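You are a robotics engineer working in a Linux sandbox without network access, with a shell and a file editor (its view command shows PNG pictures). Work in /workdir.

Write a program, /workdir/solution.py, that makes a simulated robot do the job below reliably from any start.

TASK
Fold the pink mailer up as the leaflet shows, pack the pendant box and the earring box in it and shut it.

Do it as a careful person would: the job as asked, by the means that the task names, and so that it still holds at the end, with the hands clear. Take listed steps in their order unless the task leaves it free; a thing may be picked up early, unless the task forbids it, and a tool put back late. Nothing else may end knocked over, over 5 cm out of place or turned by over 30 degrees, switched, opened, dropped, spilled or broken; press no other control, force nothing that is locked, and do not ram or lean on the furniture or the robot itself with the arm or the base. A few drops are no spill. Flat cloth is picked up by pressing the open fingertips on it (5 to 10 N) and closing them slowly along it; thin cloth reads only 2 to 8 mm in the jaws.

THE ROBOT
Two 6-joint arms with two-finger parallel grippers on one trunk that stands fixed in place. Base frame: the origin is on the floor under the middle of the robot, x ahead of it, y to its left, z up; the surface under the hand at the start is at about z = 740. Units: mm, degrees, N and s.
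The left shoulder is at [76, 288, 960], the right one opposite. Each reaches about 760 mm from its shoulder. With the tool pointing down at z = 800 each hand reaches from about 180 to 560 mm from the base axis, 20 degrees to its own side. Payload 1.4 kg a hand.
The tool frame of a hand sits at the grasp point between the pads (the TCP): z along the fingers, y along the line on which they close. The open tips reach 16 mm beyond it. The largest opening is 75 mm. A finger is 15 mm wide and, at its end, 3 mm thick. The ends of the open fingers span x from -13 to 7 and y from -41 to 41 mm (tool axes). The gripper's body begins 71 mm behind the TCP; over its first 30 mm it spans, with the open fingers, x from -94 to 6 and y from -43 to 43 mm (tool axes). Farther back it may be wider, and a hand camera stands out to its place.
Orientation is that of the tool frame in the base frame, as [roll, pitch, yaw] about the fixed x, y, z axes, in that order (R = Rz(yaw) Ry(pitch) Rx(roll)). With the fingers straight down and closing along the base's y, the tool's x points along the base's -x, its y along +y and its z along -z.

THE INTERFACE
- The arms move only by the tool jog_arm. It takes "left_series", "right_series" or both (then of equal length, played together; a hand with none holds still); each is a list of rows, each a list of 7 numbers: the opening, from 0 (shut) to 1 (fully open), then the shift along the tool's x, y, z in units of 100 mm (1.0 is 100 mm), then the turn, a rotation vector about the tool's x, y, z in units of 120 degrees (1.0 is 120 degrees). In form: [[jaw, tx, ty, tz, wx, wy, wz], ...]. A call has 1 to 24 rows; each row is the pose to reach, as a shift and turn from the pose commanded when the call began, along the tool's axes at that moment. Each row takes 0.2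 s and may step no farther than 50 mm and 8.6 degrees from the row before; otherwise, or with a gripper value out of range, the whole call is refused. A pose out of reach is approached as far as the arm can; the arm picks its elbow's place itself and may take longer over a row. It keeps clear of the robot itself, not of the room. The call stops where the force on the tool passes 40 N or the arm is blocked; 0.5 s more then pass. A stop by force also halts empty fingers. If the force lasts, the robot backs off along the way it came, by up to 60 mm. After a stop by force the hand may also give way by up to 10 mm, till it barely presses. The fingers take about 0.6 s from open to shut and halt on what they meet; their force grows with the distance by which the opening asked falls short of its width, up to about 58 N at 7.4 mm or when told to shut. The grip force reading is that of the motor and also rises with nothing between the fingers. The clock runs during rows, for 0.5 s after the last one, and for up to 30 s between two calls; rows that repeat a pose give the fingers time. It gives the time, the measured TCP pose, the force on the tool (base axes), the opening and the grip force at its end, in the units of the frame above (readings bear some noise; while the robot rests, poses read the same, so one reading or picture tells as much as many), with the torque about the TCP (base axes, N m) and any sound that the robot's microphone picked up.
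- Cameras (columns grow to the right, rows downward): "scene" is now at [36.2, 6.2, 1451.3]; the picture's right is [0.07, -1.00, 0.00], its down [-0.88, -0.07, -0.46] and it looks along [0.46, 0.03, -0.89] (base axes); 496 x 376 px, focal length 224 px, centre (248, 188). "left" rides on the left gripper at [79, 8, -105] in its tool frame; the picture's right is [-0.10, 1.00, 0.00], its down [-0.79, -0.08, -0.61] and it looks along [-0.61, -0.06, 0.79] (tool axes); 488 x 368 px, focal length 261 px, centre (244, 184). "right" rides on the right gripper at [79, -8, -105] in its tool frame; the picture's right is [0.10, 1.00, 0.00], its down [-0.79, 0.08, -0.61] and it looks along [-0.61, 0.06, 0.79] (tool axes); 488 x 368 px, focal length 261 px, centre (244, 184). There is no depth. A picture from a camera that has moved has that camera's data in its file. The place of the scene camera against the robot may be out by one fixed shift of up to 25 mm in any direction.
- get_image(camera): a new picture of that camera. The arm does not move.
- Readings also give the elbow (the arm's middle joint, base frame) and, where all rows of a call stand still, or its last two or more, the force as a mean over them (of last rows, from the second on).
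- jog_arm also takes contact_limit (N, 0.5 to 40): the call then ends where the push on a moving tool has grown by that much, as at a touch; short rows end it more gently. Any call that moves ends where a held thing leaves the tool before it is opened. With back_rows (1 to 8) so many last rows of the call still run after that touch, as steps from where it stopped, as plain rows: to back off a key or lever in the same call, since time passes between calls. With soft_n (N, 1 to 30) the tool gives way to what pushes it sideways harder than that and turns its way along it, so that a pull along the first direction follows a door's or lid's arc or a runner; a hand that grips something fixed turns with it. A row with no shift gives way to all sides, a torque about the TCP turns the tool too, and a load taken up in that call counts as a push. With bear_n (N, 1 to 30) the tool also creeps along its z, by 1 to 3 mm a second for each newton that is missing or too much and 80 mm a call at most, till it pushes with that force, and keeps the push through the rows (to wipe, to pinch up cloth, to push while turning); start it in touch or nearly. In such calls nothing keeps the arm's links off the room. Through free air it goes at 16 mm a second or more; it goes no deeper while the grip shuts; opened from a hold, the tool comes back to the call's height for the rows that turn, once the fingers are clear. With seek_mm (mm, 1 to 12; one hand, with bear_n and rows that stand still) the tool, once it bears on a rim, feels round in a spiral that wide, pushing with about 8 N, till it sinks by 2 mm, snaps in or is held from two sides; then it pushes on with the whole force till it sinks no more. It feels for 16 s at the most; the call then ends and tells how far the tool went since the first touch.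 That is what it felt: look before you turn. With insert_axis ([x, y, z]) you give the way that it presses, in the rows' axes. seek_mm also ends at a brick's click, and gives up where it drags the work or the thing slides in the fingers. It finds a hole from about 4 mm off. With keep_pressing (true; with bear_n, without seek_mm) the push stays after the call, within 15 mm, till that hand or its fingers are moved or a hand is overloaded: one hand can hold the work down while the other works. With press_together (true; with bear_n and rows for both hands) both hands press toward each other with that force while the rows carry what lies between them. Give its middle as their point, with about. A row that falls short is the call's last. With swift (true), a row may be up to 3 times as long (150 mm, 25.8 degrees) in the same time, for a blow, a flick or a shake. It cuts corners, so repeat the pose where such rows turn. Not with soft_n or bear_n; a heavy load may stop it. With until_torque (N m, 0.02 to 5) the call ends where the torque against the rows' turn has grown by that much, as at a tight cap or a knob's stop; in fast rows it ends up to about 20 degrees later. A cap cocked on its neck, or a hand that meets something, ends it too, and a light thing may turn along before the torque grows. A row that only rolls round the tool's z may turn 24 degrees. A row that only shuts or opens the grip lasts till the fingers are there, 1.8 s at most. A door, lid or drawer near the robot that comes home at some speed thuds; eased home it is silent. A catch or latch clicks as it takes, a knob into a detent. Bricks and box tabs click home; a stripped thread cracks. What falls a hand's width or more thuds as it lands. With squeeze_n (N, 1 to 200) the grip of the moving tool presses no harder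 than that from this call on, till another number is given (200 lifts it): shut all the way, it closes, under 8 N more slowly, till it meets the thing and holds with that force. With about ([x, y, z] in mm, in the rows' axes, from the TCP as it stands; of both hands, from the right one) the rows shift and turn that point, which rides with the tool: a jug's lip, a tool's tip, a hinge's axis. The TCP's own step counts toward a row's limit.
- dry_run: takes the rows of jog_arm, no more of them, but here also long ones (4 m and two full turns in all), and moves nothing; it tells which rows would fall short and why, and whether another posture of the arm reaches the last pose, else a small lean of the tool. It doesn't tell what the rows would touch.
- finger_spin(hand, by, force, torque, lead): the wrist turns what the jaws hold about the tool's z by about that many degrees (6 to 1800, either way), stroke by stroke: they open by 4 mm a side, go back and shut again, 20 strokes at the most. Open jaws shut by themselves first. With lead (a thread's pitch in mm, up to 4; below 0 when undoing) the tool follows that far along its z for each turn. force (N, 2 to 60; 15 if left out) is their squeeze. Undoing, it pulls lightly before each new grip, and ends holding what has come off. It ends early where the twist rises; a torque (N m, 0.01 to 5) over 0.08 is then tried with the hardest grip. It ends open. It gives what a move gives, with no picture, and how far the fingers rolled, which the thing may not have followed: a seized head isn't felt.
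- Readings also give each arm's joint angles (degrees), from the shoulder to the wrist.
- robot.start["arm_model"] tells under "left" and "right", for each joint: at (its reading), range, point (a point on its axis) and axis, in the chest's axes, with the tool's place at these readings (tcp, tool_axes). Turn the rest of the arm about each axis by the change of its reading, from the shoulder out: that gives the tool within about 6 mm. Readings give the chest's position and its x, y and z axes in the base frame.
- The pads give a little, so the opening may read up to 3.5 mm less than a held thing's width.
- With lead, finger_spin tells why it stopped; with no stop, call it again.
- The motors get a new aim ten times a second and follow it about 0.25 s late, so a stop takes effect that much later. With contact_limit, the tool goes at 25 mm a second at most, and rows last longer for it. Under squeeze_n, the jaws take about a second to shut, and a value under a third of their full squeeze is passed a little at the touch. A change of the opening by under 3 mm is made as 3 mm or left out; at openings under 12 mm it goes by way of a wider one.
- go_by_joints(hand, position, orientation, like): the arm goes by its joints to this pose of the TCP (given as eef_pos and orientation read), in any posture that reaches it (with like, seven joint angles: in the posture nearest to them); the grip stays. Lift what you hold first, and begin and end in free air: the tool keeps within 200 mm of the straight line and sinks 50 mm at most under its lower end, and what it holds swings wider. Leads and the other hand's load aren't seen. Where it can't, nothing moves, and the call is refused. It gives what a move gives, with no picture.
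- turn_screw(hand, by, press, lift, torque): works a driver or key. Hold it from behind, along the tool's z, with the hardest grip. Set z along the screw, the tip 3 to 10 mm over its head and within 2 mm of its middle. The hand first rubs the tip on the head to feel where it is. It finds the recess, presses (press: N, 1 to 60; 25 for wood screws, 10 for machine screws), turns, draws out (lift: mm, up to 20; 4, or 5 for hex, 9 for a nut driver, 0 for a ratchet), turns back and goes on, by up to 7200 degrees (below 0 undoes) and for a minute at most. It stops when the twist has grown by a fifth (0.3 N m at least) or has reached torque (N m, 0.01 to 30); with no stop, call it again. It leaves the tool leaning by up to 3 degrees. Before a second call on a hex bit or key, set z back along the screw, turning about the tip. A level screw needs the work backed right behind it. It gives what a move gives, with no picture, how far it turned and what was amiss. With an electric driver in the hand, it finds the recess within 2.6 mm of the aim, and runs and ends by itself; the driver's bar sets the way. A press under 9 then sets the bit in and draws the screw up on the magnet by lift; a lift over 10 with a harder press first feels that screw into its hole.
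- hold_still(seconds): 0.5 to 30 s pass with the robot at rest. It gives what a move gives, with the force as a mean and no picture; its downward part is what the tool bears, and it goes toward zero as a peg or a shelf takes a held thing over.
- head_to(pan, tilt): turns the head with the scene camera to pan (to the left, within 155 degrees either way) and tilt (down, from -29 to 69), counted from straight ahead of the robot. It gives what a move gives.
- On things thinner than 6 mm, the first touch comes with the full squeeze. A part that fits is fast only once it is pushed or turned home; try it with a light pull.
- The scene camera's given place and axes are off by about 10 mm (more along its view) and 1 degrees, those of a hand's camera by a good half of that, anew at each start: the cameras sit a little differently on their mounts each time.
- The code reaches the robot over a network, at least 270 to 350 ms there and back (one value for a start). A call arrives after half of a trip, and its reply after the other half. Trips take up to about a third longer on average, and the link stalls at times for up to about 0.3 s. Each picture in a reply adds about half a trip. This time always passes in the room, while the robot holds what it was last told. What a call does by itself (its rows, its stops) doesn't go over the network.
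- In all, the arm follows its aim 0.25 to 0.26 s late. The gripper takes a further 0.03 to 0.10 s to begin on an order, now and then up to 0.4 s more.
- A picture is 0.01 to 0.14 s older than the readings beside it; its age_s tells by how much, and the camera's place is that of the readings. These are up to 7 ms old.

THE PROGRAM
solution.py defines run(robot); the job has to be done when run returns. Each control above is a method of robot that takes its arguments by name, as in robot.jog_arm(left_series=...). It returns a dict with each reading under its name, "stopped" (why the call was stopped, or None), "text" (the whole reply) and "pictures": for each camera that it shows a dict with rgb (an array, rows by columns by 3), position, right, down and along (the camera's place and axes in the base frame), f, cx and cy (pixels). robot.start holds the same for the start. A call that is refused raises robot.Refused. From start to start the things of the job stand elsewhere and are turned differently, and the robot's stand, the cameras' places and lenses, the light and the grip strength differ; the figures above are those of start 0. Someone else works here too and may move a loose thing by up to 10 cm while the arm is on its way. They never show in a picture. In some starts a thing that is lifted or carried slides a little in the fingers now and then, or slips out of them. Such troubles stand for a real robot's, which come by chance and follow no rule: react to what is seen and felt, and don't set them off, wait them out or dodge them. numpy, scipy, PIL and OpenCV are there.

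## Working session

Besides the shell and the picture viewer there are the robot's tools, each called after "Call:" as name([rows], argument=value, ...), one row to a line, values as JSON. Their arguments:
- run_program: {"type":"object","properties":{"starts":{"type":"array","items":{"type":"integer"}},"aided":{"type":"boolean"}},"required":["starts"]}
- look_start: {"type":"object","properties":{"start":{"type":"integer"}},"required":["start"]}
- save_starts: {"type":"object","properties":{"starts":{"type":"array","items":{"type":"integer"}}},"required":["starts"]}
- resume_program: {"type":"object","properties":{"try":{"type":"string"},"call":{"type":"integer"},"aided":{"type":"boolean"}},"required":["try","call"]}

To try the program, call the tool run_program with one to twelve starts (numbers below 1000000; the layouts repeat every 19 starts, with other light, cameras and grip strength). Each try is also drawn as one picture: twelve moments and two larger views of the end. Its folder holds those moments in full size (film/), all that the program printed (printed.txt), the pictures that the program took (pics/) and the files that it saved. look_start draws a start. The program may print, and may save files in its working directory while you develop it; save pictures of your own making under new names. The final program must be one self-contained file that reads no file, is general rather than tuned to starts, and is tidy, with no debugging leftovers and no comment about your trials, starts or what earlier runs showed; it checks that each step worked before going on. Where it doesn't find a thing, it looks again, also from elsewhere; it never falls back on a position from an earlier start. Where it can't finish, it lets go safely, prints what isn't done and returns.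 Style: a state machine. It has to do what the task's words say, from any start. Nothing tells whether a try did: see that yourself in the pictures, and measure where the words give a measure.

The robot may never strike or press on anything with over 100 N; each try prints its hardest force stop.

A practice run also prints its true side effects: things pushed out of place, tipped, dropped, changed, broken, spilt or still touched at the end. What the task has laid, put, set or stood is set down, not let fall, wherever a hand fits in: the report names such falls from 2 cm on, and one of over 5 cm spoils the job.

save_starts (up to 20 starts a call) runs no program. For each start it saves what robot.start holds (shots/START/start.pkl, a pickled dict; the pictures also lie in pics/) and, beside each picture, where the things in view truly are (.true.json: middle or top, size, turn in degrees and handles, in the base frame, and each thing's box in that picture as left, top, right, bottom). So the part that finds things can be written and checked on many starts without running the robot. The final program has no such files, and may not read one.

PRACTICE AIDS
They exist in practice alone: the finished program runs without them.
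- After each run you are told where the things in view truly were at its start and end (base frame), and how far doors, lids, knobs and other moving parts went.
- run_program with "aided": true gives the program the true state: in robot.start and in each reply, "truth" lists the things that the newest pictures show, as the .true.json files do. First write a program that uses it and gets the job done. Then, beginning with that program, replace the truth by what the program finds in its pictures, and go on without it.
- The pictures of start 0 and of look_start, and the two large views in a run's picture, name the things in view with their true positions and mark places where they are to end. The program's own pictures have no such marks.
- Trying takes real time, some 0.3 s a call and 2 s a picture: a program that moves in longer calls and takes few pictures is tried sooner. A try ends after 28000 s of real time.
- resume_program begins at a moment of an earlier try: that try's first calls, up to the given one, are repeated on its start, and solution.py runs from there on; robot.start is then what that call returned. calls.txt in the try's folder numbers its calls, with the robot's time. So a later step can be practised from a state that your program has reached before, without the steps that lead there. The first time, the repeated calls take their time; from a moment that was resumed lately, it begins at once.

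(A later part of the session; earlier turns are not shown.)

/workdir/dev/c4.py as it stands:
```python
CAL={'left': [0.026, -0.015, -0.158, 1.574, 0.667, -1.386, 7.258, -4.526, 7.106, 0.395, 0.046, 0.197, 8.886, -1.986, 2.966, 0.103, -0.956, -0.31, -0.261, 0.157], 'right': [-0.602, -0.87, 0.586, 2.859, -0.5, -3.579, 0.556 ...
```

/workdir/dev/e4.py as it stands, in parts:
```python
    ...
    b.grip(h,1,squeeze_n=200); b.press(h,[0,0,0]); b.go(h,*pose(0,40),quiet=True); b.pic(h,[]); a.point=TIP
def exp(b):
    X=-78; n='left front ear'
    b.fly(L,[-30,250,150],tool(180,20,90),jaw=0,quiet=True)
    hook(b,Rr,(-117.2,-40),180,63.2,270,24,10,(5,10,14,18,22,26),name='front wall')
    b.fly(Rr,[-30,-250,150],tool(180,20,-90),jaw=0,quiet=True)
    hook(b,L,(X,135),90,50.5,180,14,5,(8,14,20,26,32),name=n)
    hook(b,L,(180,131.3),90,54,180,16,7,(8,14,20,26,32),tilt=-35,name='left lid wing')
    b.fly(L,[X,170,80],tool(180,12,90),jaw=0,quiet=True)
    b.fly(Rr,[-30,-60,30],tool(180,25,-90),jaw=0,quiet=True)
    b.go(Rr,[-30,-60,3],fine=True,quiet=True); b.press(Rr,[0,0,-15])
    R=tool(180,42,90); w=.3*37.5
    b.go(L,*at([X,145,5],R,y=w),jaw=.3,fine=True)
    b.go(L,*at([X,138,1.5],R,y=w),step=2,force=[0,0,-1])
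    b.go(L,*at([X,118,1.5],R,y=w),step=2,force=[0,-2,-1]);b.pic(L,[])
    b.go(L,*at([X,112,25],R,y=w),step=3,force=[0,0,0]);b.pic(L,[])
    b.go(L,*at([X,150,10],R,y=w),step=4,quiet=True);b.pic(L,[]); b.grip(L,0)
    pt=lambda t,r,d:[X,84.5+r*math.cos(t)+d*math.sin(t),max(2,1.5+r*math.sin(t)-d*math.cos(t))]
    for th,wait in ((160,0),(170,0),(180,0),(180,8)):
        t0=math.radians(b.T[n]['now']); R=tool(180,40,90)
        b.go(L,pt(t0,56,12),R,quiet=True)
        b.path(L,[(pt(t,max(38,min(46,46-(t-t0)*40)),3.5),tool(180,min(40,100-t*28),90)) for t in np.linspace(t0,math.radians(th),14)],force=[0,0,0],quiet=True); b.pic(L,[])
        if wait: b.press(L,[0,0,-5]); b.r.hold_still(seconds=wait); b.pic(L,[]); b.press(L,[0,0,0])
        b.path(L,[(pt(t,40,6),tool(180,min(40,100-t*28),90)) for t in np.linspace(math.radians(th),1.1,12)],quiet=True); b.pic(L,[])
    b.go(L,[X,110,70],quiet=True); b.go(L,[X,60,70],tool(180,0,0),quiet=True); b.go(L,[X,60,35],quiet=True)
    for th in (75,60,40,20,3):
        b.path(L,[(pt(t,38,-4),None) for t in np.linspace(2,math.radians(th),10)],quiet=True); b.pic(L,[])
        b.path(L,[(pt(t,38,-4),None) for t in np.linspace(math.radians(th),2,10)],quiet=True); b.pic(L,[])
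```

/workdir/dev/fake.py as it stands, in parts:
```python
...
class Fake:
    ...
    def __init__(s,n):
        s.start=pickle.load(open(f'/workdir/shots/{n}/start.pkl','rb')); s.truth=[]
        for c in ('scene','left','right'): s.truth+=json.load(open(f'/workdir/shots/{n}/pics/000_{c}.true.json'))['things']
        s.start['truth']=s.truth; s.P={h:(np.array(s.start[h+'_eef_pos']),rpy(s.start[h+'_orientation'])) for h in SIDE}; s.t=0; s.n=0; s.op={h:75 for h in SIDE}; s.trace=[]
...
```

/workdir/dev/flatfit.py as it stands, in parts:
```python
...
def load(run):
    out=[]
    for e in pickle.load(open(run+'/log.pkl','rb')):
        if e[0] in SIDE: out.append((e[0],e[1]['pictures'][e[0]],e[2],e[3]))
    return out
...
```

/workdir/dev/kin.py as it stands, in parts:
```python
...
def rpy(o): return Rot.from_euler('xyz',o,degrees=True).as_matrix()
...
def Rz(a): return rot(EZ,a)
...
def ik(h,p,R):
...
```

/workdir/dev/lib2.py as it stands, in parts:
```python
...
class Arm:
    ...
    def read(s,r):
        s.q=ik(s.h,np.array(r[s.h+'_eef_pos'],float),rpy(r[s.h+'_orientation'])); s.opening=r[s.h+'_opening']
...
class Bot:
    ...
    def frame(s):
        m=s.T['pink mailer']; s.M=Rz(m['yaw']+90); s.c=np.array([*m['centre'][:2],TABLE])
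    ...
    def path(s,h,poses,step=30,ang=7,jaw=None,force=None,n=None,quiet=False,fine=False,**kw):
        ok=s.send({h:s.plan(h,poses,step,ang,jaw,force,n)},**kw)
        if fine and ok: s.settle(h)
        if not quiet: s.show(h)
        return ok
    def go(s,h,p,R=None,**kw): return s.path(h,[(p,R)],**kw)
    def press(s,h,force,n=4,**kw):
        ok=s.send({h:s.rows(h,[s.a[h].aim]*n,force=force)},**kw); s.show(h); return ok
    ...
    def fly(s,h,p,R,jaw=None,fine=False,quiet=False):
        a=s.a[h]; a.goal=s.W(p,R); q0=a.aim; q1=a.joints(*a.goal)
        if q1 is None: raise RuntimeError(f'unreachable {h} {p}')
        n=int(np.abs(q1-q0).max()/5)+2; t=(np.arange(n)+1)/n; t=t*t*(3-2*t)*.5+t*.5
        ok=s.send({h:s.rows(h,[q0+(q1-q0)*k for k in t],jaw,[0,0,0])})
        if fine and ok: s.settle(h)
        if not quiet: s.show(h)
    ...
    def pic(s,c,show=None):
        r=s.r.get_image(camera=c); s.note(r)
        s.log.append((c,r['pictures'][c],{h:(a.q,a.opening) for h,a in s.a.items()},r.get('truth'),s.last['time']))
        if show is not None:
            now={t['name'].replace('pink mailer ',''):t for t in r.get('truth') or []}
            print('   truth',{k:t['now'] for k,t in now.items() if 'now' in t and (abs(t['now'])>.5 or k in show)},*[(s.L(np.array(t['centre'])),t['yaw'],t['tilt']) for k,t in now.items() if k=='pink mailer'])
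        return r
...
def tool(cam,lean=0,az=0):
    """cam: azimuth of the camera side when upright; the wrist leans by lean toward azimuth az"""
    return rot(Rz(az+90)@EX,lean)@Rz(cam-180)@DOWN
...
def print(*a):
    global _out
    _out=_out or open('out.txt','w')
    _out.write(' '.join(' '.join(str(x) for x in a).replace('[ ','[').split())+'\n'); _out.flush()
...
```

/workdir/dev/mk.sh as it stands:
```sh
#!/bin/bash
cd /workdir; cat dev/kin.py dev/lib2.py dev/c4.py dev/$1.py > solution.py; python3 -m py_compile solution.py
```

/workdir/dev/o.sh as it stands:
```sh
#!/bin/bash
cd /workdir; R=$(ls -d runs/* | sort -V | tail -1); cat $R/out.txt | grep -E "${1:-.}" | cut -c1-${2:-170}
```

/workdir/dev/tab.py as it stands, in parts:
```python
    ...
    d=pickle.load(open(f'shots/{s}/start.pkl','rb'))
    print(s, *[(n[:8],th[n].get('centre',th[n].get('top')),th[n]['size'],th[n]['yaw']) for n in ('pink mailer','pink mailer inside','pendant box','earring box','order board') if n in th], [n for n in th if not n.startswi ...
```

View /workdir/v/a.png

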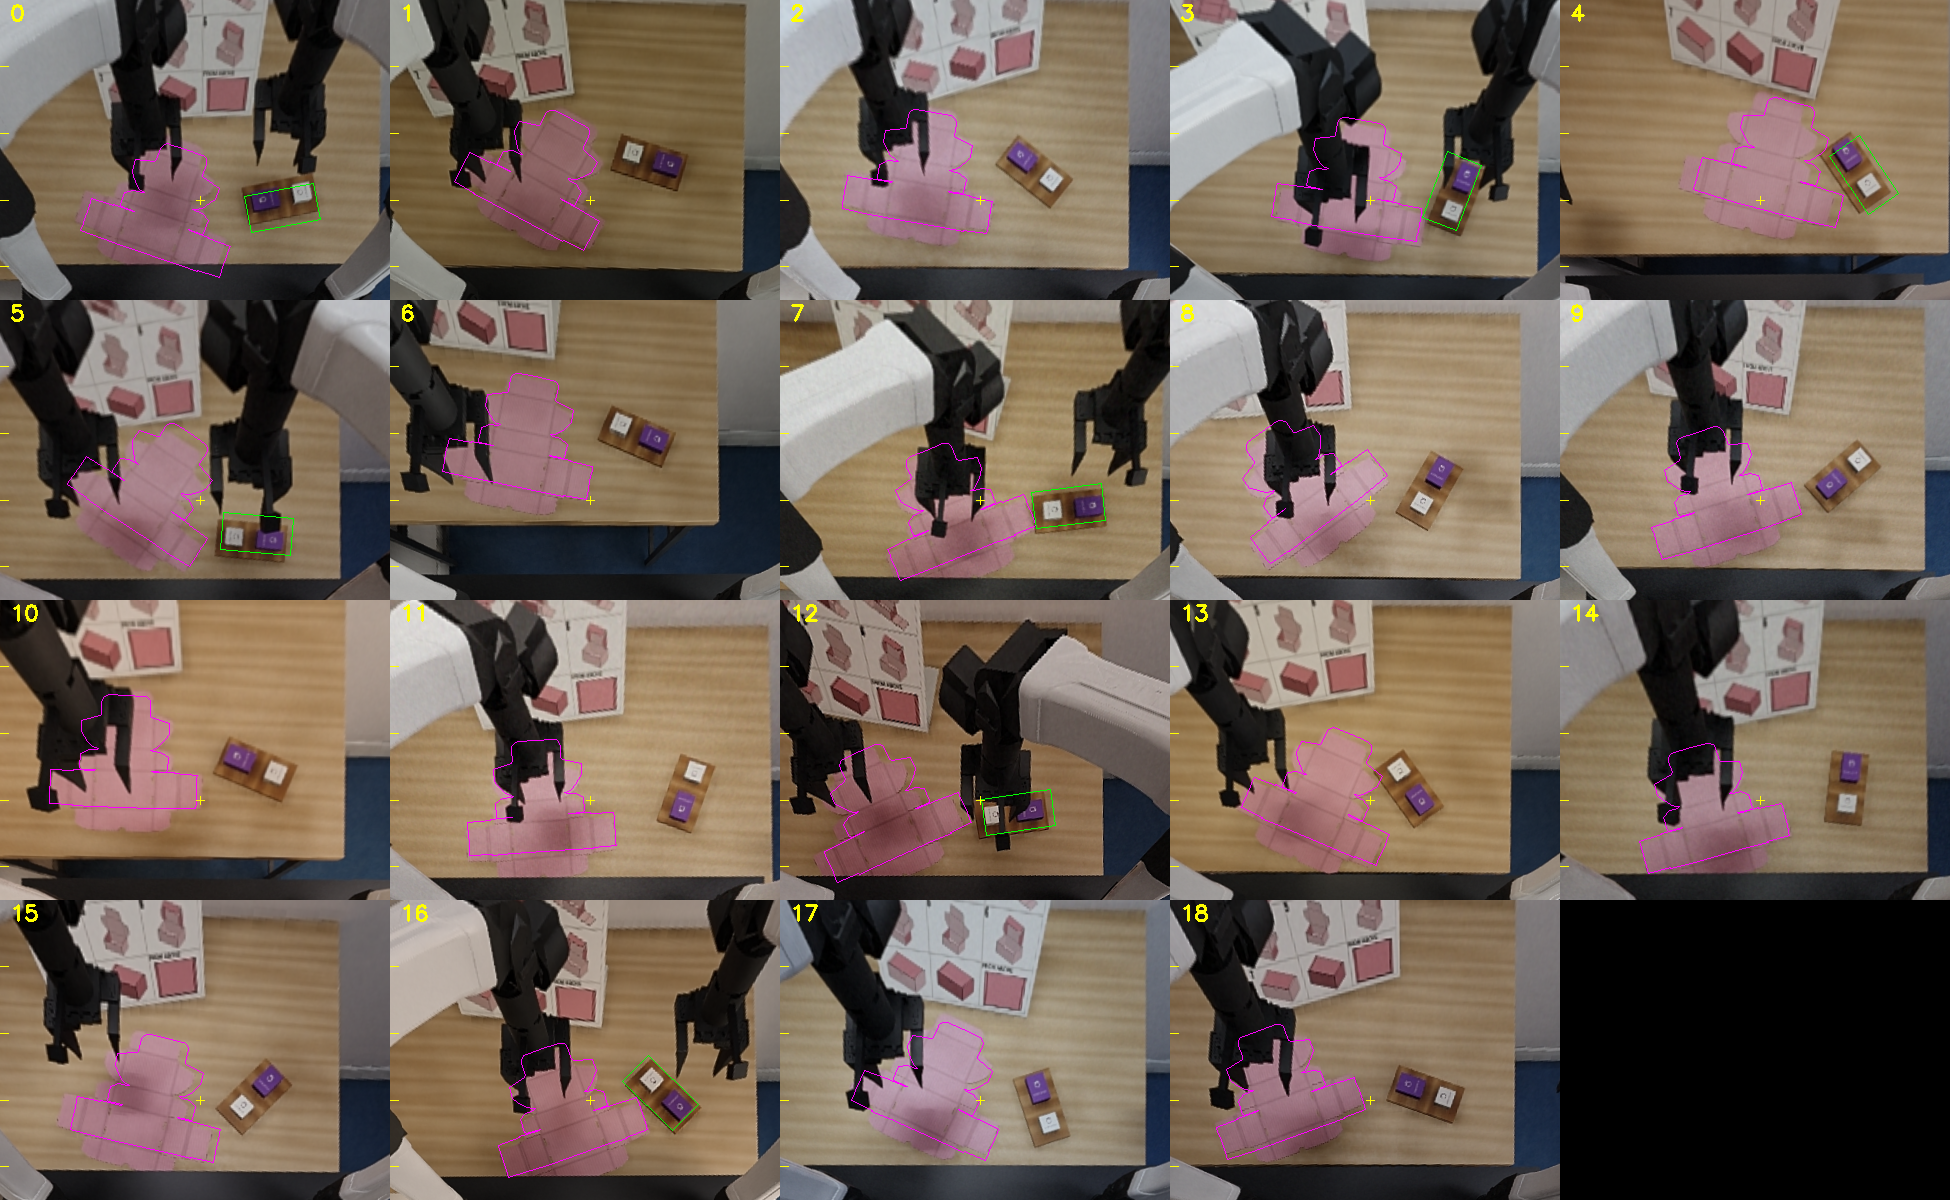

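View /workdir/runs/020_start4/film.png

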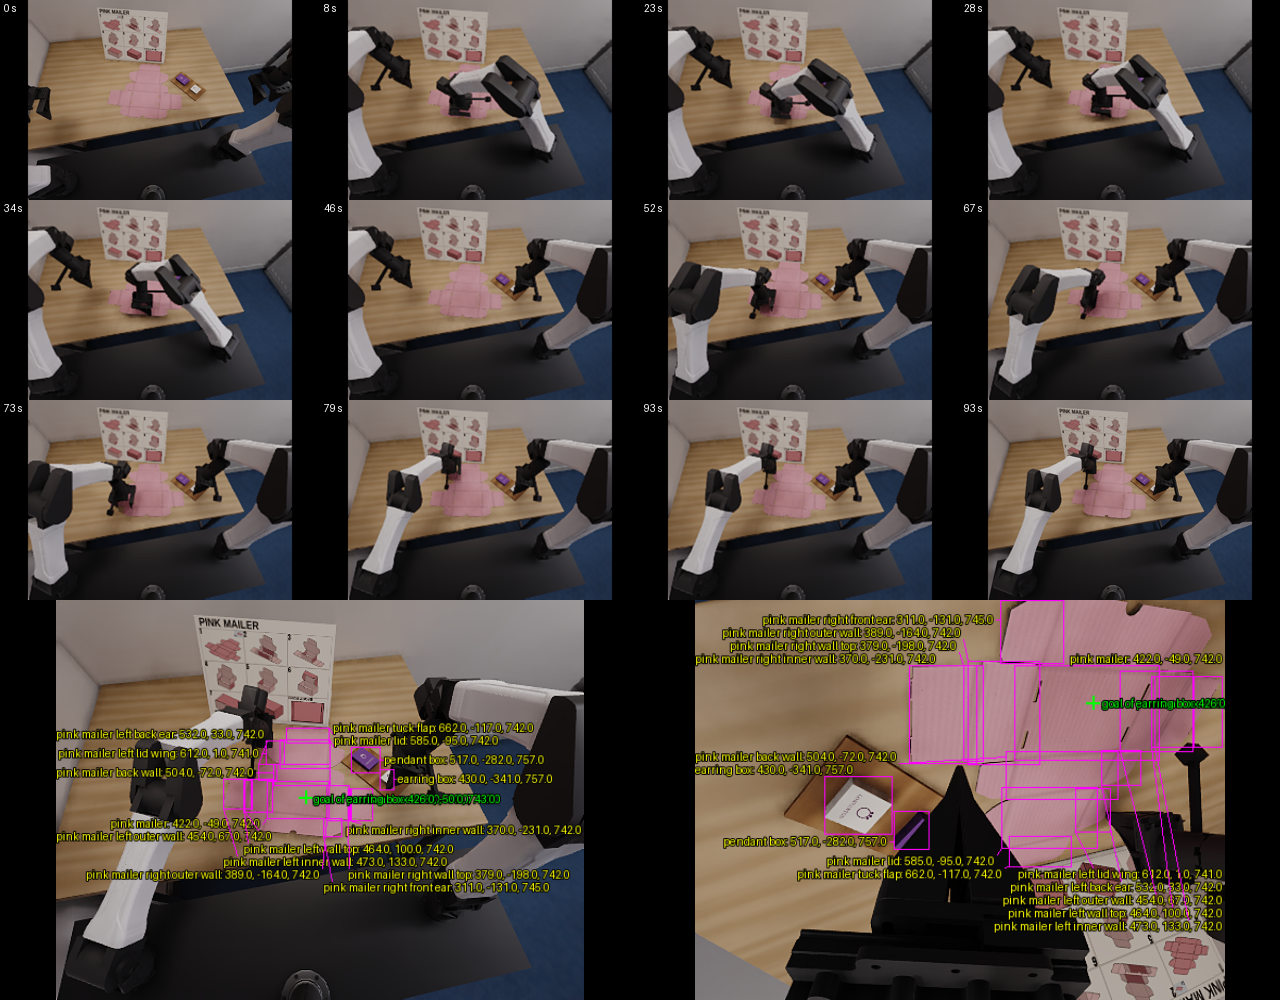

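```bash
cd /workdir; cat dev/flatfit.py; cat dev/cal4.py; python3 - <<'E'
import json,glob
names=set()
for n in range(19):
    T={t['name']:t for k in ('scene','left','right') for t in json.load(open(f'shots/{n}/pics/000_{k}.true.json'))['things']}
    names|=set(T)
    f=lambda k:(T[k]['centre'][:2],T[k]['yaw']) if k in T else None
    m=T['pink mailer']
    print(n,m['centre'][:2],m['yaw']+90,'board',f('order board'),'pend',f('pendant box'),'ear',f('earring box'))
print([n for n in names if 'mailer' not in n])
E
```

```text
import pickle,numpy as np,cv2,sys
sys.path.insert(0,'dev')
from kin import *
from scipy.ndimage import map_coordinates, gaussian_filter1d
from scipy.optimize import least_squares
np.set_printoptions(precision=2,suppress=True,linewidth=200)
# half outline, counter-clockwise pieces (inside on the left when X right, Y up)
HALF=[[(281,0),(281,51),(279.3,59.4),(274.6,66.6),(267.4,71.3),(259,73),(223,73)],
 [(218,77.4),(203,132),(168,132),(154,122),(140,111),(129,100),(122,89),(119,77.4)],
 [(116,84.4),(115,109),(101,132),(60,132),(56,128),(56,84.4)],
 [(54,88),(54,151)],[(52,151),(50,220),(38,220)],[(18,220),(-18,220)],[(-38,220),(-50,220),(-52,151)],[(-54,151),(-54,88)],
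 [(-56,84.4),(-56,128),(-60,132),(-101,132),(-115,109),(-116,84.4)],[(-117.5,84.4),(-117.5,10),(-110.4,7.1),(-107.5,0)],
 [(18,79),(18,83),(40,83),(40,79),(18,79)],[(-40,79),(-40,83),(-18,83),(-18,79),(-40,79)]]
def samples(H,step=3):
    P=[];N=[];I=[]
    for k,c in enumerate(H):
        c=np.array(c,float)
        for j,(a,b) in enumerate(zip(c[:-1],c[1:])):
            L=np.linalg.norm(b-a); n=max(1,int((L-2)/step)); d=(b-a)/L
            for t in (np.arange(n)+.5)/n:
                for s in (1,-1):
                    P.append([*((a+(b-a)*t)*[1,s]),3]);N.append([d[1],-d[0]*s,0]);I.append((k,j,t))
    return np.array(P),np.array(N),np.array(I)
def cam(p): return np.array(p['position'],float),Rot.from_matrix(np.column_stack([p['right'],p['down'],p['along']])).as_matrix()
def proj(P,c,R,p):
    q=(P-c)@R; z=np.maximum(q[...,2:],1); return q[...,:2]/z*p['f']+[p['cx']-.5,p['cy']-.5]
def pink(rgb):
    f=cv2.GaussianBlur(rgb.astype('f4'),(0,0),.7)+4
    return (np.log(f[...,2]/f[...,1])>-.1)&(np.log(f[...,0]/f[...,1])>.15)&(f[...,0]>60)&(f[...,0]>f[...,2])
def measure(p,c,R,P,N,rng):
    rgb=p['rgb'].astype('f4'); u=proj(P,c,R,p); T=np.cross(N,[0,0,1]); t=proj(P+T*.1,c,R,p)-u; t/=np.linalg.norm(t,axis=1)[:,None]+1e-9
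    n=np.c_[-t[:,1],t[:,0]]; n*=np.sign(np.sum(n*(proj(P+N*.1,c,R,p)-u),1))[:,None]
    s=np.arange(-rng-3,rng+3.01,.5); U=u[:,None]+n[:,None]*s[:,None]
    get=lambda im:cv2.remap(im,U[...,0].astype('f4'),U[...,1].astype('f4'),cv2.INTER_LINEAR,borderMode=cv2.BORDER_REPLICATE)
    B=get(rgb[...,2]); M=get(pink(p['rgb']).astype('f4'))
    dark=cv2.morphologyEx((rgb.max(2)<70).astype('u1'),cv2.MORPH_OPEN,np.ones((7,7),'u1')); dark[:150]=0
    D=get(cv2.dilate(dark,np.ones((9,9),'u1')).astype('f4'))
    g=-gaussian_filter1d(B,1.5,axis=1,order=1); g/=np.roll(B,4,1)+10
    sc=g*(np.roll(M,4,1)>.5)*(D==0)*((U[...,0]>2)&(U[...,0]<485)&(U[...,1]>2)&(U[...,1]<365)); sc[:,:6]=0; sc[:,-6:]=0
    k=np.argmax(np.minimum(sc,.06+sc*.1)*(1-.5*np.abs(s)/rng),1); i=np.arange(len(k)); G=-gaussian_filter1d(B,1.5,axis=1,order=1)
    ok=sc[i,k]>.02
    for _ in range(3): k=np.clip(k+(G[i,np.minimum(k+1,len(s)-1)]>G[i,k]).astype(int)-(G[i,k-1]>G[i,k]),1,len(s)-2)
    a,b,c_=G[i,k-1],G[i,k],G[i,k+1]; d=s[k]+.25*np.clip((a-c_)/(a-2*b+c_-1e-9),-2,2)
    ok&=((P-c)@R[:,2]>30)
    return u+n*d[:,None],n,ok
def fit(p,c,R,P,N,ranges=(40,30,20,12,8,4,3,3)):
    c0,R0=c,R; x=np.zeros(6); piv=c0+R0[:,2]*130
    def pose(x):
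        Q=Rot.from_rotvec(np.radians(x[3:])).as_matrix(); return piv+Q@(c0-piv)+x[:3],Q@R0
    for rng in ranges:
        m,n,ok=measure(p,*pose(x),P,N,rng)
        f=lambda x:np.r_[np.sum((proj(P[ok],*pose(x),p)-m[ok])*n[ok],1),x/[10,10,10,4,4,4]*rng/4]
        x=least_squares(f,x,loss='cauchy',f_scale=rng/6).x
    r=f(x)[:-6]
    return *pose(x),m,n,ok,r
def load(run):
    out=[]
    for e in pickle.load(open(run+'/log.pkl','rb')):
        if e[0] in SIDE: out.append((e[0],e[1]['pictures'][e[0]],e[2],e[3]))
    return out
if __name__=='__main__':
    V=load('runs/011_start4'); C=np.array([424,-25,740.]);M=Rz(-15)
    P,N,I=samples(HALF); ims=[]; res=[]
    for h,p,last,cmd in V:
        c,R=cam(p); c=M.T@(c-C); R=M.T@R
        c1,R1,m,n,ok,r=fit(p,c,R,P,N); res.append((c1,R1))
        dR=np.degrees(Rot.from_matrix(R1@R.T).as_rotvec())
        tip=M.T@(np.array(last[h+'_eef_pos'])-C)
        print(h[0],ok.sum(),'med %.2f'%np.median(np.abs(r)),'rot',M@dR,'tcp',M@(c1+R1@R.T@(tip-c)-tip))
        im=p['rgb'].copy()
        for u,o in zip(proj(P,c1,R1,p),ok):
            if abs(u).max()<1000: cv2.circle(im,tuple(np.round(u).astype(int)),1,(0,255,0) if o else (0,0,255),-1)
        ims.append(cv2.resize(im,None,fx=.5,fy=.5,interpolation=cv2.INTER_AREA))
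    pickle.dump(res,open('v/fit11.pkl','wb'))
    cv2.imwrite('v/a.png',np.vstack([np.hstack(ims[i:i+8]) for i in range(0,40,8)])[...,::-1])
from flatfit import *
exec(open('dev/lib2.py').read())
np.set_printoptions(precision=2,suppress=True,linewidth=200)
V=load('runs/011_start4'); res,_=pickle.load(open('v/fit11b.pkl','rb')); C=np.array([424,-25,740.]);M=Rz(-15)
st=pickle.load(open('shots/4/start.pkl','rb'))
SIG=np.r_[[2]*6,[6]*3,[.6]*3,[15]*3,[1.5]*3,.5,.5]
out={}
for H in SIDE:
    a=Arm(H,st); D=[(ik(h,np.array(last[h+'_eef_pos']),rpy(last[h+'_orientation'])),M@c1+C,M@R1) for (h,p,last,cmd),(c1,R1) in zip(V,res) if h==H]
    def resid(x):
        o=[]
        for q,c1,R1 in D:
            c,R=a.camera(q,x); v=np.array([0,0,140.]); o.append(np.r_[c1+R1@v-c-R@v,rvec(R1@R.T)*4])
        return np.array(o)
    x=least_squares(lambda x:np.r_[resid(x).ravel()/.5,x/SIG],np.zeros(20),loss='soft_l1').x
    print(H,a.mc,x,resid(x).std(0)); out[H]=[round(float(v),3) for v in x]
    print(a.mR)
open('dev/c4.py','w').write('CAL='+repr(out)+'\n')
0 [287.0, 135.0] -19.0 board ([377.0, -246.0], 11.0) pend ([367.0, -197.0], 11.0) ear ([387.0, -300.0], 11.0)
1 [397.0, 191.0] -28.0 board None pend ([495.0, -201.0], 164.0) ear ([525.0, -101.0], 164.0)
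2 [387.0, 190.0] -10.0 board None pend ([508.0, -114.0], -38.0) ear ([443.0, -197.0], -38.0)
3 [364.0, 71.0] -10.0 board ([428.0, -244.0], -111.0) pend ([474.0, -262.0], -111.0) ear ([376.0, -224.0], -111.0)
4 [424.0, -25.0] -15.0 board ([476.0, -310.0], -56.0) pend ([517.0, -282.0], -56.0) ear ([430.0, -341.0], -56.0)
5 [367.0, 188.0] -34.0 board ([299.0, -169.0], 175.0) pend ([294.0, -219.0], 175.0) ear ([304.0, -114.0], 175.0)
6 [495.0, 218.0] -11.0 board None pend ([577.0, -188.0], 157.0) ear ([618.0, -91.0], 157.0)
7 [290.0, 56.0] 22.0 board ([383.0, -265.0], -173.0) pend ([389.0, -315.0], -173.0) ear ([376.0, -210.0], -173.0)
8 [382.0, 155.0] 37.0 board None pend ([494.0, -193.0], -119.0) ear ([403.0, -142.0], -119.0)
9 [338.0, 101.0] 18.0 board None pend ([439.0, -204.0], 41.0) ear ([508.0, -283.0], 41.0)
10 [434.0, 232.0] -2.0 board None pend ([509.0, -93.0], -23.0) ear ([468.0, -189.0], -23.0)
11 [300.0, 146.0] 4.0 board None pend ([386.0, -269.0], 70.0) ear ([485.0, -305.0], 70.0)
12 [290.0, 248.0] 24.0 board ([364.0, -114.0], -172.0) pend ([371.0, -163.0], -172.0) ear ([357.0, -59.0], -172.0)
13 [338.0, 166.0] -23.0 board None pend ([403.0, -161.0], 126.0) ear ([487.0, -99.0], 126.0)
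14 [287.0, 137.0] 15.0 board None pend ([486.0, -256.0], -97.0) ear ([382.0, -243.0], -97.0)
15 [313.0, 165.0] -13.0 board None pend ([444.0, -218.0], -135.0) ear ([369.0, -144.0], -135.0)
16 [289.0, 53.0] 19.0 board ([423.0, -210.0], 135.0) pend ([388.0, -245.0], 135.0) ear ([462.0, -171.0], 135.0)
17 [356.0, 166.0] -24.0 board None pend ([406.0, -163.0], -72.0) ear ([306.0, -195.0], -72.0)
18 [346.0, 238.0] 20.0 board None pend ([419.0, -123.0], -19.0) ear ([385.0, -223.0], -19.0)
['earring box', 'order board', 'pendant box']
```

```bash
cd /workdir; python3 - <<'E'
s=open('dev/e4.py').read()
hook=s[:s.index('def exp(b):')]
rest=s[s.index("    b.fly(L,[X,170,80]"):]
new=hook+'''def exp(b):
    X=-78; n='left front ear'
    b.fly(L,[-30,250,150],tool(180,20,90),jaw=0,quiet=True)
    R=tool(200)
    b.fly(Rr,[0,0,40],R,jaw=1,quiet=True); b.go(Rr,[0,0,3],fine=True)
    for P in (5,12):
        b.press(Rr,[0,0,-P]); b.go(Rr,[0,50,3],step=5,force=[0,P*.1,-P]); b.pic(Rr,[])
        b.go(Rr,[0,50,3],tool(220),ang=2); b.pic(Rr,[])
        b.go(Rr,[0,50,3],tool(200),ang=2); b.pic(Rr,[])
        b.go(Rr,[0,0,3],step=5,force=[0,-P*.1,-P]); b.pic(Rr,[])
    b.press(Rr,[0,0,0]); b.go(Rr,[0,0,60]); b.pic(Rr,[]); b.frame()
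    b.fly(Rr,[-30,-250,150],tool(180,20,-90),jaw=0,quiet=True)
    hook(b,L,(X,135),90,50.5,180,14,5,(8,14,20,26,32),name=n)
    b.frame()
'''+rest
open('dev/e5.py','w').write(new)
E
dev/mk.sh e5 && python3 dev/fake.py
```

```text
fake ok 87 calls 176 s
```

Call:
run_program(starts=[4], aided=true)

```text
start 4: the program ran to its end; ended at 198 s after 118 calls; force stops 0; side effects: mailer is still touched; picture: runs/021_start4/film.png
truly, at the start (base frame, mm): pink mailer middle [424.0, -25.0, 741.0], turned -105.0 degrees; pendant box middle [517.0, -282.0, 757.0], turned -56.0 degrees; pink mailer inside top [428.0, -26.0, 743.0], turned -105.0 degrees; earring box middle [430.0, -341.0, 757.0], turned -56.0 degrees; pink mailer left inner wall middle [472.0, 158.0, 741.0], turned to 0.0 degrees (shut 90.0, open 0.0); pink mailer left front ear middle [370.0, 101.0, 741.0], turned to -0.0 degrees (shut 90.0, open 0.0); pink mailer left wall top middle [463.0, 125.0, 741.0], turned to 0.0 degrees (shut 90.0, open 0.0); pink mailer left outer wall middle [454.0, 91.0, 741.0], turned to -0.0 degrees (shut 90.0, open 0.0); order board middle [476.0, -310.0, 744.0], turned -56.0 degrees; pink mailer right inner wall middle [376.0, -208.0, 741.0], turned to 0.0 degrees (shut 90.0, open 0.0); pink mailer right wall top middle [384.0, -175.0, 741.0], turned to 0.0 degrees (shut 90.0, open 0.0); pink mailer front wall middle [341.0, -3.0, 741.0], turned to 0.0 degrees (shut 90.0, open 0.0)
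truly, at the end (base frame, mm): pink mailer middle [424.0, -22.0, 741.0], turned -104.0 degrees; pendant box middle [517.0, -282.0, 757.0], turned -56.0 degrees; pink mailer inside top [428.0, -23.0, 743.0], turned -104.0 degrees; earring box middle [430.0, -341.0, 757.0], turned -56.0 degrees; pink mailer right outer wall middle [396.0, -139.0, 741.0], turned to 0.0 degrees (shut 90.0, open 0.0); pink mailer left front ear middle [368.0, 103.0, 742.0], turned to 1.0 degrees (shut 90.0, open 0.0); pink mailer right front ear middle [317.0, -108.0, 742.0], turned to 0.0 degrees (shut 90.0, open 0.0); pink mailer front wall middle [341.0, -2.0, 742.0], turned to 0.0 degrees (shut 90.0, open 0.0); pink mailer right wall top middle [387.0, -173.0, 742.0], turned to -0.0 degrees (shut 90.0, open 0.0); pink mailer left outer wall middle [452.0, 94.0, 742.0], turned to 0.1 degrees (shut 90.0, open 0.0); pink mailer right back ear middle [480.0, -148.0, 742.0], turned to 0.1 degrees (shut 90.0, open 0.0); pink mailer left wall top middle [460.0, 128.0, 742.0], turned to -0.0 degrees (shut 90.0, open 0.0); pink mailer right inner wall middle [379.0, -206.0, 742.0], turned to -0.0 degrees (shut 90.0, open 0.0); pink mailer back wall middle [507.0, -43.0, 742.0], turned to -0.0 degrees (shut 90.0, open 0.0); pink mailer left inner wall middle [469.0, 161.0, 742.0], turned to -0.0 degrees (shut 90.0, open 0.0); pink mailer left back ear middle [531.0, 63.0, 742.0], turned to 0.2 degrees (shut 90.0, open 0.0)
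truly, parts that move: pink mailer left inner wall turns from 90 (shut) to 0 (open) degrees: 0 at the start, 0 to 0 on the way, -0 at the end; pink mailer left front ear turns from 90 (shut) to 0 (open) degrees: -0 at the start, -0 to 10.9 on the way, 1 at the end; pink mailer left wall top turns from 90 (shut) to 0 (open) degrees: 0 at the start, 0 to 0 on the way, -0 at the end; pink mailer left outer wall turns from 90 (shut) to 0 (open) degrees: -0 at the start, -0 to 0.2 on the way, 0.1 at the end; pink mailer right inner wall turns from 90 (shut) to 0 (open) degrees: 0 at the start, 0 to 0 on the way, -0 at the end; pink mailer right wall top turns from 90 (shut) to 0 (open) degrees: 0 at the start, 0 to 0 on the way, -0 at the end; pink mailer front wall turns from 90 (shut) to 0 (open) degrees: 0 at the start, 0 to 0.2 on the way, 0 at the end; pink mailer left back ear turns from 90 (shut) to 0 (open) degrees: 0 at the start, 0 to 0.2 on the way, 0.2 at the end
```

```bash
cd /workdir; dev/o.sh . 190 | head -36
```

```text
14 r aim [0. 0. 3.] err [0.1 -0.4 0.9] rot [-0.1 0. 0.1] load [0. 0.1 -0.4] F [-0.4 -0.2 1.6] op 75.1 4
16 r aim [0. 0. 3.] err [-0. -0.9 -0.6] rot [-0.3 0.2 0.2] load [0.1 0.3 -5.7] F [0.7 2. 7.3] op 75.1
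19 r aim [-0. 50. 3.] err [-0.3 -17.2 1.2] rot [-3.3 1. 0.6] load [-0.1 2.8 -7.4] F [-3.1 -5.8 8.7] op 74.8
truth {} (array([-0.3, 20.6, 1. ]), -106.0, 0)
22 r aim [-0. 50. 3.] err [10.4 -7.3 0.3] rot [-0.8 -1. 0.1] load [-1.2 1.6 -6.3] F [-1.5 -7.6 7.2] op 74.8
truth {} (array([-0.9, 22.5, 1. ]), -106.0, 0)
25 r aim [-0. 50. 3.] err [-0.1 -12.6 1. ] rot [-2.1 0.9 1. ] load [-0.1 2.1 -6.9] F [1.2 1.2 6.9] op 74.8
truth {} (array([-1.1, 23.5, 1. ]), -106.0, 0)
29 r aim [0. 0. 3.] err [5.6 12.8 1. ] rot [2.2 -1.8 0.6] load [-0.4 -1.8 -4.7] F [2.1 6.2 6.6] op 74.8
truth {} (array([1.8, 8.8, 1. ]), -105.0, 0)
31 r aim [0. 0. 3.] err [5.7 12.8 -0.7] rot [2.2 -2. 0.7] load [-0.3 -1.2 -11.2] F [-2.1 2.2 14.5] op 74.5
34 r aim [-0. 50. 3.] err [ 3.6 -29.3 1.1] rot [-5.1 1.3 0.6] load [-0.9 4.2 -16.2] F [5.6 0.6 15.9] op 74.5
truth {} (array([1.8, 8.8, 1. ]), -105.0, 0)
37 r aim [-0. 50. 3.] err [14.1 -21.9 0. ] rot [-3.3 -0.9 -0.4] load [-1.7 3.6 -14.1] F [3. -4.9 15.5] op 74.5
truth {} (array([1.8, 8.8, 1. ]), -105.0, 0)
40 r aim [-0. 50. 3.] err [ 3.4 -27.8 0.9] rot [-4.7 0.7 1.4] load [-1.1 3.7 -14.6] F [3.5 -1.9 15.1] op 74.5
truth {} (array([1.8, 8.8, 1. ]), -105.0, 0)
44 r aim [0. 0. 3.] err [5.1 13.9 -0.5] rot [2. -2.6 1. ] load [-0.4 -2.6 -10.5] F [0.5 8. 14. ] op 74.5
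truth {} (array([1.8, 8.8, 1. ]), -105.0, 0)
46 r aim [0. 0. 3.] err [6.2 5.3 2.4] rot [1.5 -1.3 0.3] load [-0.9 -0.8 -0.1] F [3.1 5.6 0.4] op 74.8
47 r aim [0. 0. 60.] err [3.3 -0.9 -5.5] rot [0.1 -0.2 0.3] load [-0.5 -0.3 1.4] F [-1.7 -1.9 -0.4] op 75.1
truth {} (array([1.9, 4.6, 1. ]), -105.0, 0)
63 l aim [-78. 101.4 0.8] err [-4.3 3.6 -1.7] rot [1.8 0.7 -0.4] load [ 0.5 0. -12.9] F [2.1 -2.9 17.3] op 72.1 4
68 l aim [-78. 101.4 0.8] err [-4.4 4.1 -1.7] rot [1.8 0.7 -0.6] load [ 0.5 -0.1 -13.2] F [0.5 -0.4 16.9] op 64.3
8 10.9 op 63.9 grip 4.3
14 0.6 op 49.0 grip 0.1
76 l aim [-78. 97.2 8.3] err [-2.1 4. 3.2] rot [1.6 0.7 -0.6] load [0.5 -1.2 -1. ] F [2.1 0. 0.3] op 75.1
truth {'left front ear': 0.6} (array([0.5, -1.9, 2. ]), -105.0, 0)
91 r aim [-30. -60. 3.] err [-1.1 -1.7 -3.5] rot [-0.8 -0.5 0.1] load [-0. -1.6 -13.7] F [2.7 0.8 15.3] op 0.0 4
98 l aim [-78. 136.6 12.5] err [-0.5 0.3 -0.5] rot [-0.1 0.5 0.2] load [0.2 -0.4 -0.5] F [-2.3 -0.7 0.9] op 22.1 4
100 l aim [-78. 129.6 9. ] err [-0.2 4.6 -0.1] rot [0.1 0.8 1. ] load [0.1 -2.5 -3.6] F [2.3 3.2 3.4] op 22.1
102 l aim [-78. 109.6 9. ] err [1.3 13. 0.3] rot [1.4 0.3 1.2] load [0.4 -7.8 -5.2] F [0.8 6.7 2. ] op 22.1
truth {} (array([-2.2, 0.4, 1. ]), -104.0, 0)
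106 l aim [-78. 103.6 32.5] err [-3.7 1.4 -2.7] rot [0.2 0.9 0. ] load [0.4 -0.5 -0.1] F [0.1 0. -1. ] op 22.1
truth {'left front ear': 1.6} (array([-2.2, 0.4, 1. ]), -104.0, 0)
truth {'left front ear': 1.6} (array([-2.2, 0.4, 1. ]), -104.0, 0)
```

```bash
cd /workdir; for r in runs/0{03,04,05,06,07,08,09,10,12,13,14}*; do echo $r $(ls $r/pics/*.png 2>/dev/null | wc -l); done; cat dev/fing.py; cat dev/mont.py; python3 dev/mont.py v/a.png 4 1 $(ls runs/00[3-5]*/pics/*{left,right}.png | sort -V | sed -n '3,14p')
```

```text
runs/003_start4 20
runs/004_start4 21
runs/005_start4 9
runs/006_start4 9
runs/007_start4 16
runs/008_start4 18
runs/009_start4 3
runs/010_start4 20
runs/012_start4 18
runs/013_start4 30
runs/014_start4 3
from flatfit import *
exec(open('dev/lib2.py').read().split('_out=None')[0]); exec(open('dev/c4.py').read())
st=pickle.load(open('shots/4/start.pkl','rb')); A={h:Arm(h,st) for h in SIDE}
for h in A: A[h].x=np.array(CAL[h])
out=[]
for k,e in enumerate([e for e in pickle.load(open('runs/015_start4/log.pkl','rb')) if e[0]=='right']):
    c,R=A['right'].camera(e[2]['right'][0]); t,T=A['left'].tcp(e[2]['left'][0]); p=e[1]; op=e[2]['left'][1]
    U,Z=np.meshgrid(np.arange(-70,50,.25),np.arange(-70,30,.25))
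    P=np.stack([U,0*U+op/2*np.sign((T.T@(c-t))[1]),Z],-1) if k==0 else np.stack([0*U+(7 if (T.T@(c-t))[0]>0 else -8),U,Z],-1)
    print(T.T@(c-t),op)
    u=proj(t+P@T.T,c,R,p).astype('f4'); im=cv2.remap(p['rgb'],u[...,0],u[...,1],cv2.INTER_CUBIC); im=(255*(im/255)**.5).astype('u1')
    for g in range(-70,50,10): cv2.line(im,((g+70)*4,0),((g+70)*4,400),(0,255,0) if g==0 else (0,120,255),1); cv2.line(im,(0,(g+70)*4),(480,(g+70)*4),(0,255,0) if g==0 else (0,120,255),1)
    out.append(im)
cv2.imwrite('v/a.png',np.hstack(out)[...,::-1])
import sys
from PIL import Image, ImageDraw
def mont(files,out,cols=3,scale=1.0):
    ims=[Image.open(f).convert('RGB') for f in files]
    w=int(max(i.width for i in ims)*scale);h=int(max(i.height for i in ims)*scale)
    W=Image.new('RGB',(w*min(cols,len(ims)),h*((len(ims)+cols-1)//cols)))
    for i,(m,f) in enumerate(zip(ims,files)):
        m=m.resize((int(m.width*scale),int(m.height*scale)),Image.LANCZOS)
        ImageDraw.Draw(m).text((3,3),f.split('/')[-1],fill=(255,255,0))
        W.paste(m,((i%cols)*w,(i//cols)*h))
    W.save(out)
if __name__=='__main__':
    mont(sys.argv[4:],sys.argv[1],int(sys.argv[2]),float(sys.argv[3]))
```

View /workdir/v/a.png

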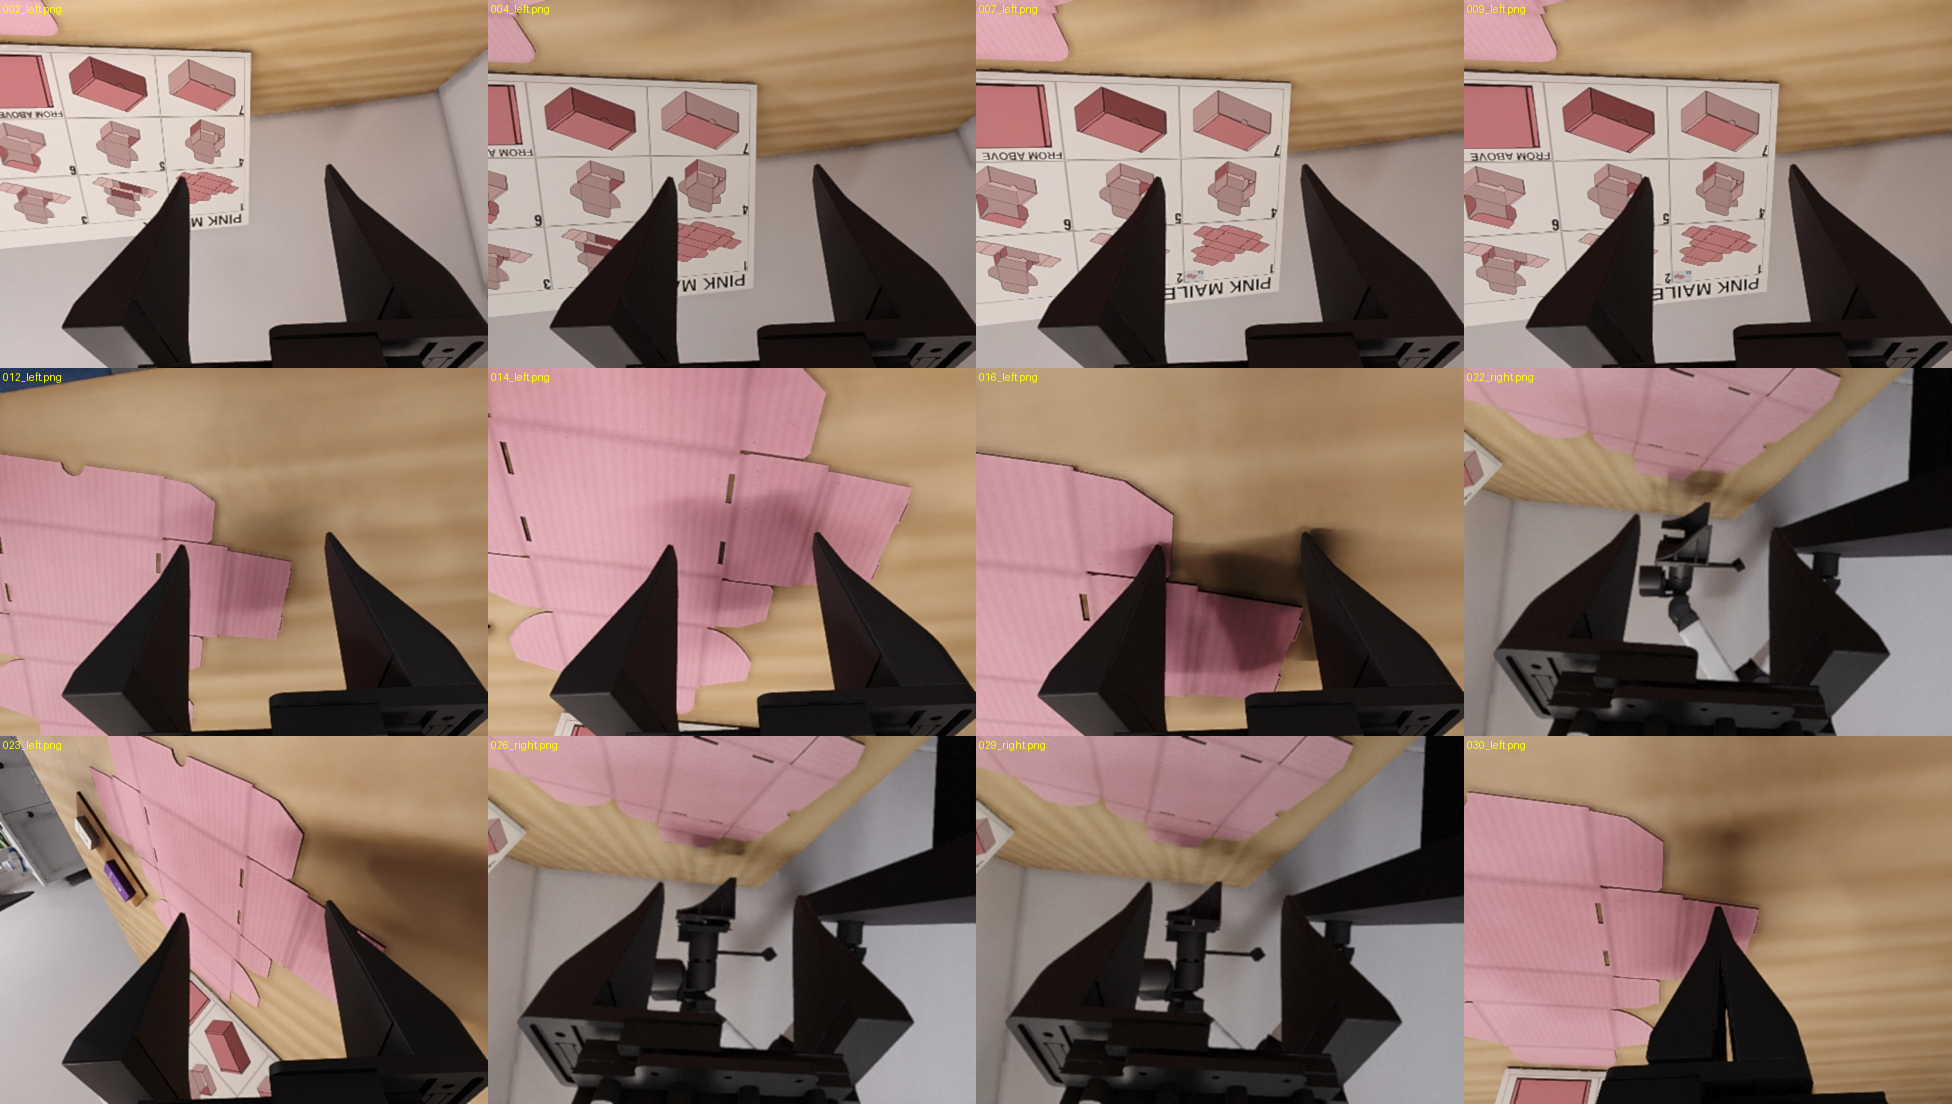

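```bash
cd /workdir; head -5 runs/021_start4/calls.txt | cut -c1-150; tail -2 runs/021_start4/calls.txt | cut -c1-150; python3 - <<'E'
import json,sys,numpy as np,pickle,collections
sys.path.insert(0,'dev')
from kin import *
np.set_printoptions(precision=1,suppress=True)
D=collections.defaultdict(list)
for n in range(19):
    T={t['name'].replace('pink mailer ',''):t for k in ('scene','left','right') for t in json.load(open(f'shots/{n}/pics/000_{k}.true.json'))['things']}
    m=T['pink mailer']; M=Rz(m['yaw']+90); c=np.array([*m['centre'][:2],740])
    for k,t in T.items():
        if 'pivot' in t: D[k].append(np.r_[M.T@(t['pivot']-c),M.T@(t['centre']-c)])
for k,v in D.items(): print(k,len(v),np.mean(v,0))
for n in (0,4,6,12):
    st=pickle.load(open(f'shots/{n}/start.pkl','rb')); print(n,st['chest position'],st['head pan, tilt'],st['left_eef_pos'],st['right_eef_pos'],st['left_joint angles'],ik('left',np.array(st['left_eef_pos']),rpy(st['left_orientation'])))
print(st.keys())
E
```

```text
1 2.7 s jog_arm
2 7.8 s jog_arm
3 9.0 s jog_arm
4 10.1 s jog_arm
5 11.1 s jog_arm
117 196.9 s jog_arm
118 197.2 s get_image
back wall 18 [54.  -0.1  1.  85.6  0.   1. ]
right back ear 18 [  86.3  -85.     1.    84.1 -108.7    1. ]
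right outer wall 17 [  -0.1  -88.3    1.    -0.  -120.     1. ]
lid 9 [117.   -0.1   1.  169.5  -0.3   1. ]
right wall top 17 [   0.1 -151.4    1.     0.1 -155.     1. ]
right lid wing 4 [ 168.1  -77.2    1.   169.6 -100.3    1. ]
front wall 19 [-53.9  -0.1   1.  -85.2  -0.2   1. ]
left back ear 17 [ 86.3  85.    1.   84.2 108.7   1. ]
right front ear 16 [ -86.3  -85.1    1.   -84.1 -108.7    1. ]
left outer wall 19 [  0.   88.2   1.    0.1 119.9   1. ]
right inner wall 16 [   0.3 -158.1    1.     0.  -189.1    1. ]
left front ear 18 [-86.3  84.7   1.  -84.2 108.7   1. ]
left wall top 17 [ -0.  151.2   1.    0.1 154.8   1. ]
left inner wall 10 [  0.2 158.    1.    0.1 189.2   1. ]
left lid wing 2 [168.4  76.1   1.  170.2 100.    1. ]
0 [0.1, 0.1, 960.0] [4.3, 62.4] [324.3, 83.2, 952.5] [356.0, -169.7, 952.2] [35.2, 23.3, 0.0, 82.6, 73.9, 90.2, 35.2] [35.2 23.3 82.6 74.  90.2 35.2]
4 [-0.1, 0.1, 960.0] [-10.0, 62.1] [301.1, 394.7, 950.3] [205.6, -519.7, 973.7] [-18.0, 6.6, 0.0, 104.4, 69.0, 90.7, -18.0] [-18.    6.6 104.4  69.   90.6 -18. ]
6 [-0.0, 0.0, 959.8] [1.2, 62.6] [318.5, 232.1, 997.1] [356.4, -485.7, 952.2] [12.5, 8.2, 0.0, 91.8, 79.8, 89.6, 12.4] [12.5  8.2 91.9 79.7 89.6 12.5]
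12 [0.2, 0.0, 960.0] [11.9, 65.2] [302.8, 252.9, 952.6] [269.3, -46.2, 952.0] [9.1, 4.0, 0.0, 106.6, 69.0, 89.5, 9.0] [  9.1   4.1 106.6  69.   89.6   9. ]
dict_keys(['stopped', 'text', 'time', 'left_eef_pos', 'left_orientation', 'left_ft_force', 'left_ft_torque', 'left_opening', 'left_finger_force', 'left_joint angles', 'left_elbow', 'right_eef_pos', 'right_orientation', 'right_ft_force', 'right_ft_torque', 'right_opening', 'right_finger_force', 'right_joint angles', 'right_elbow', 'chest position', 'chest axes', 'head pan, tilt', 'pictures', 'arm_model'])
```

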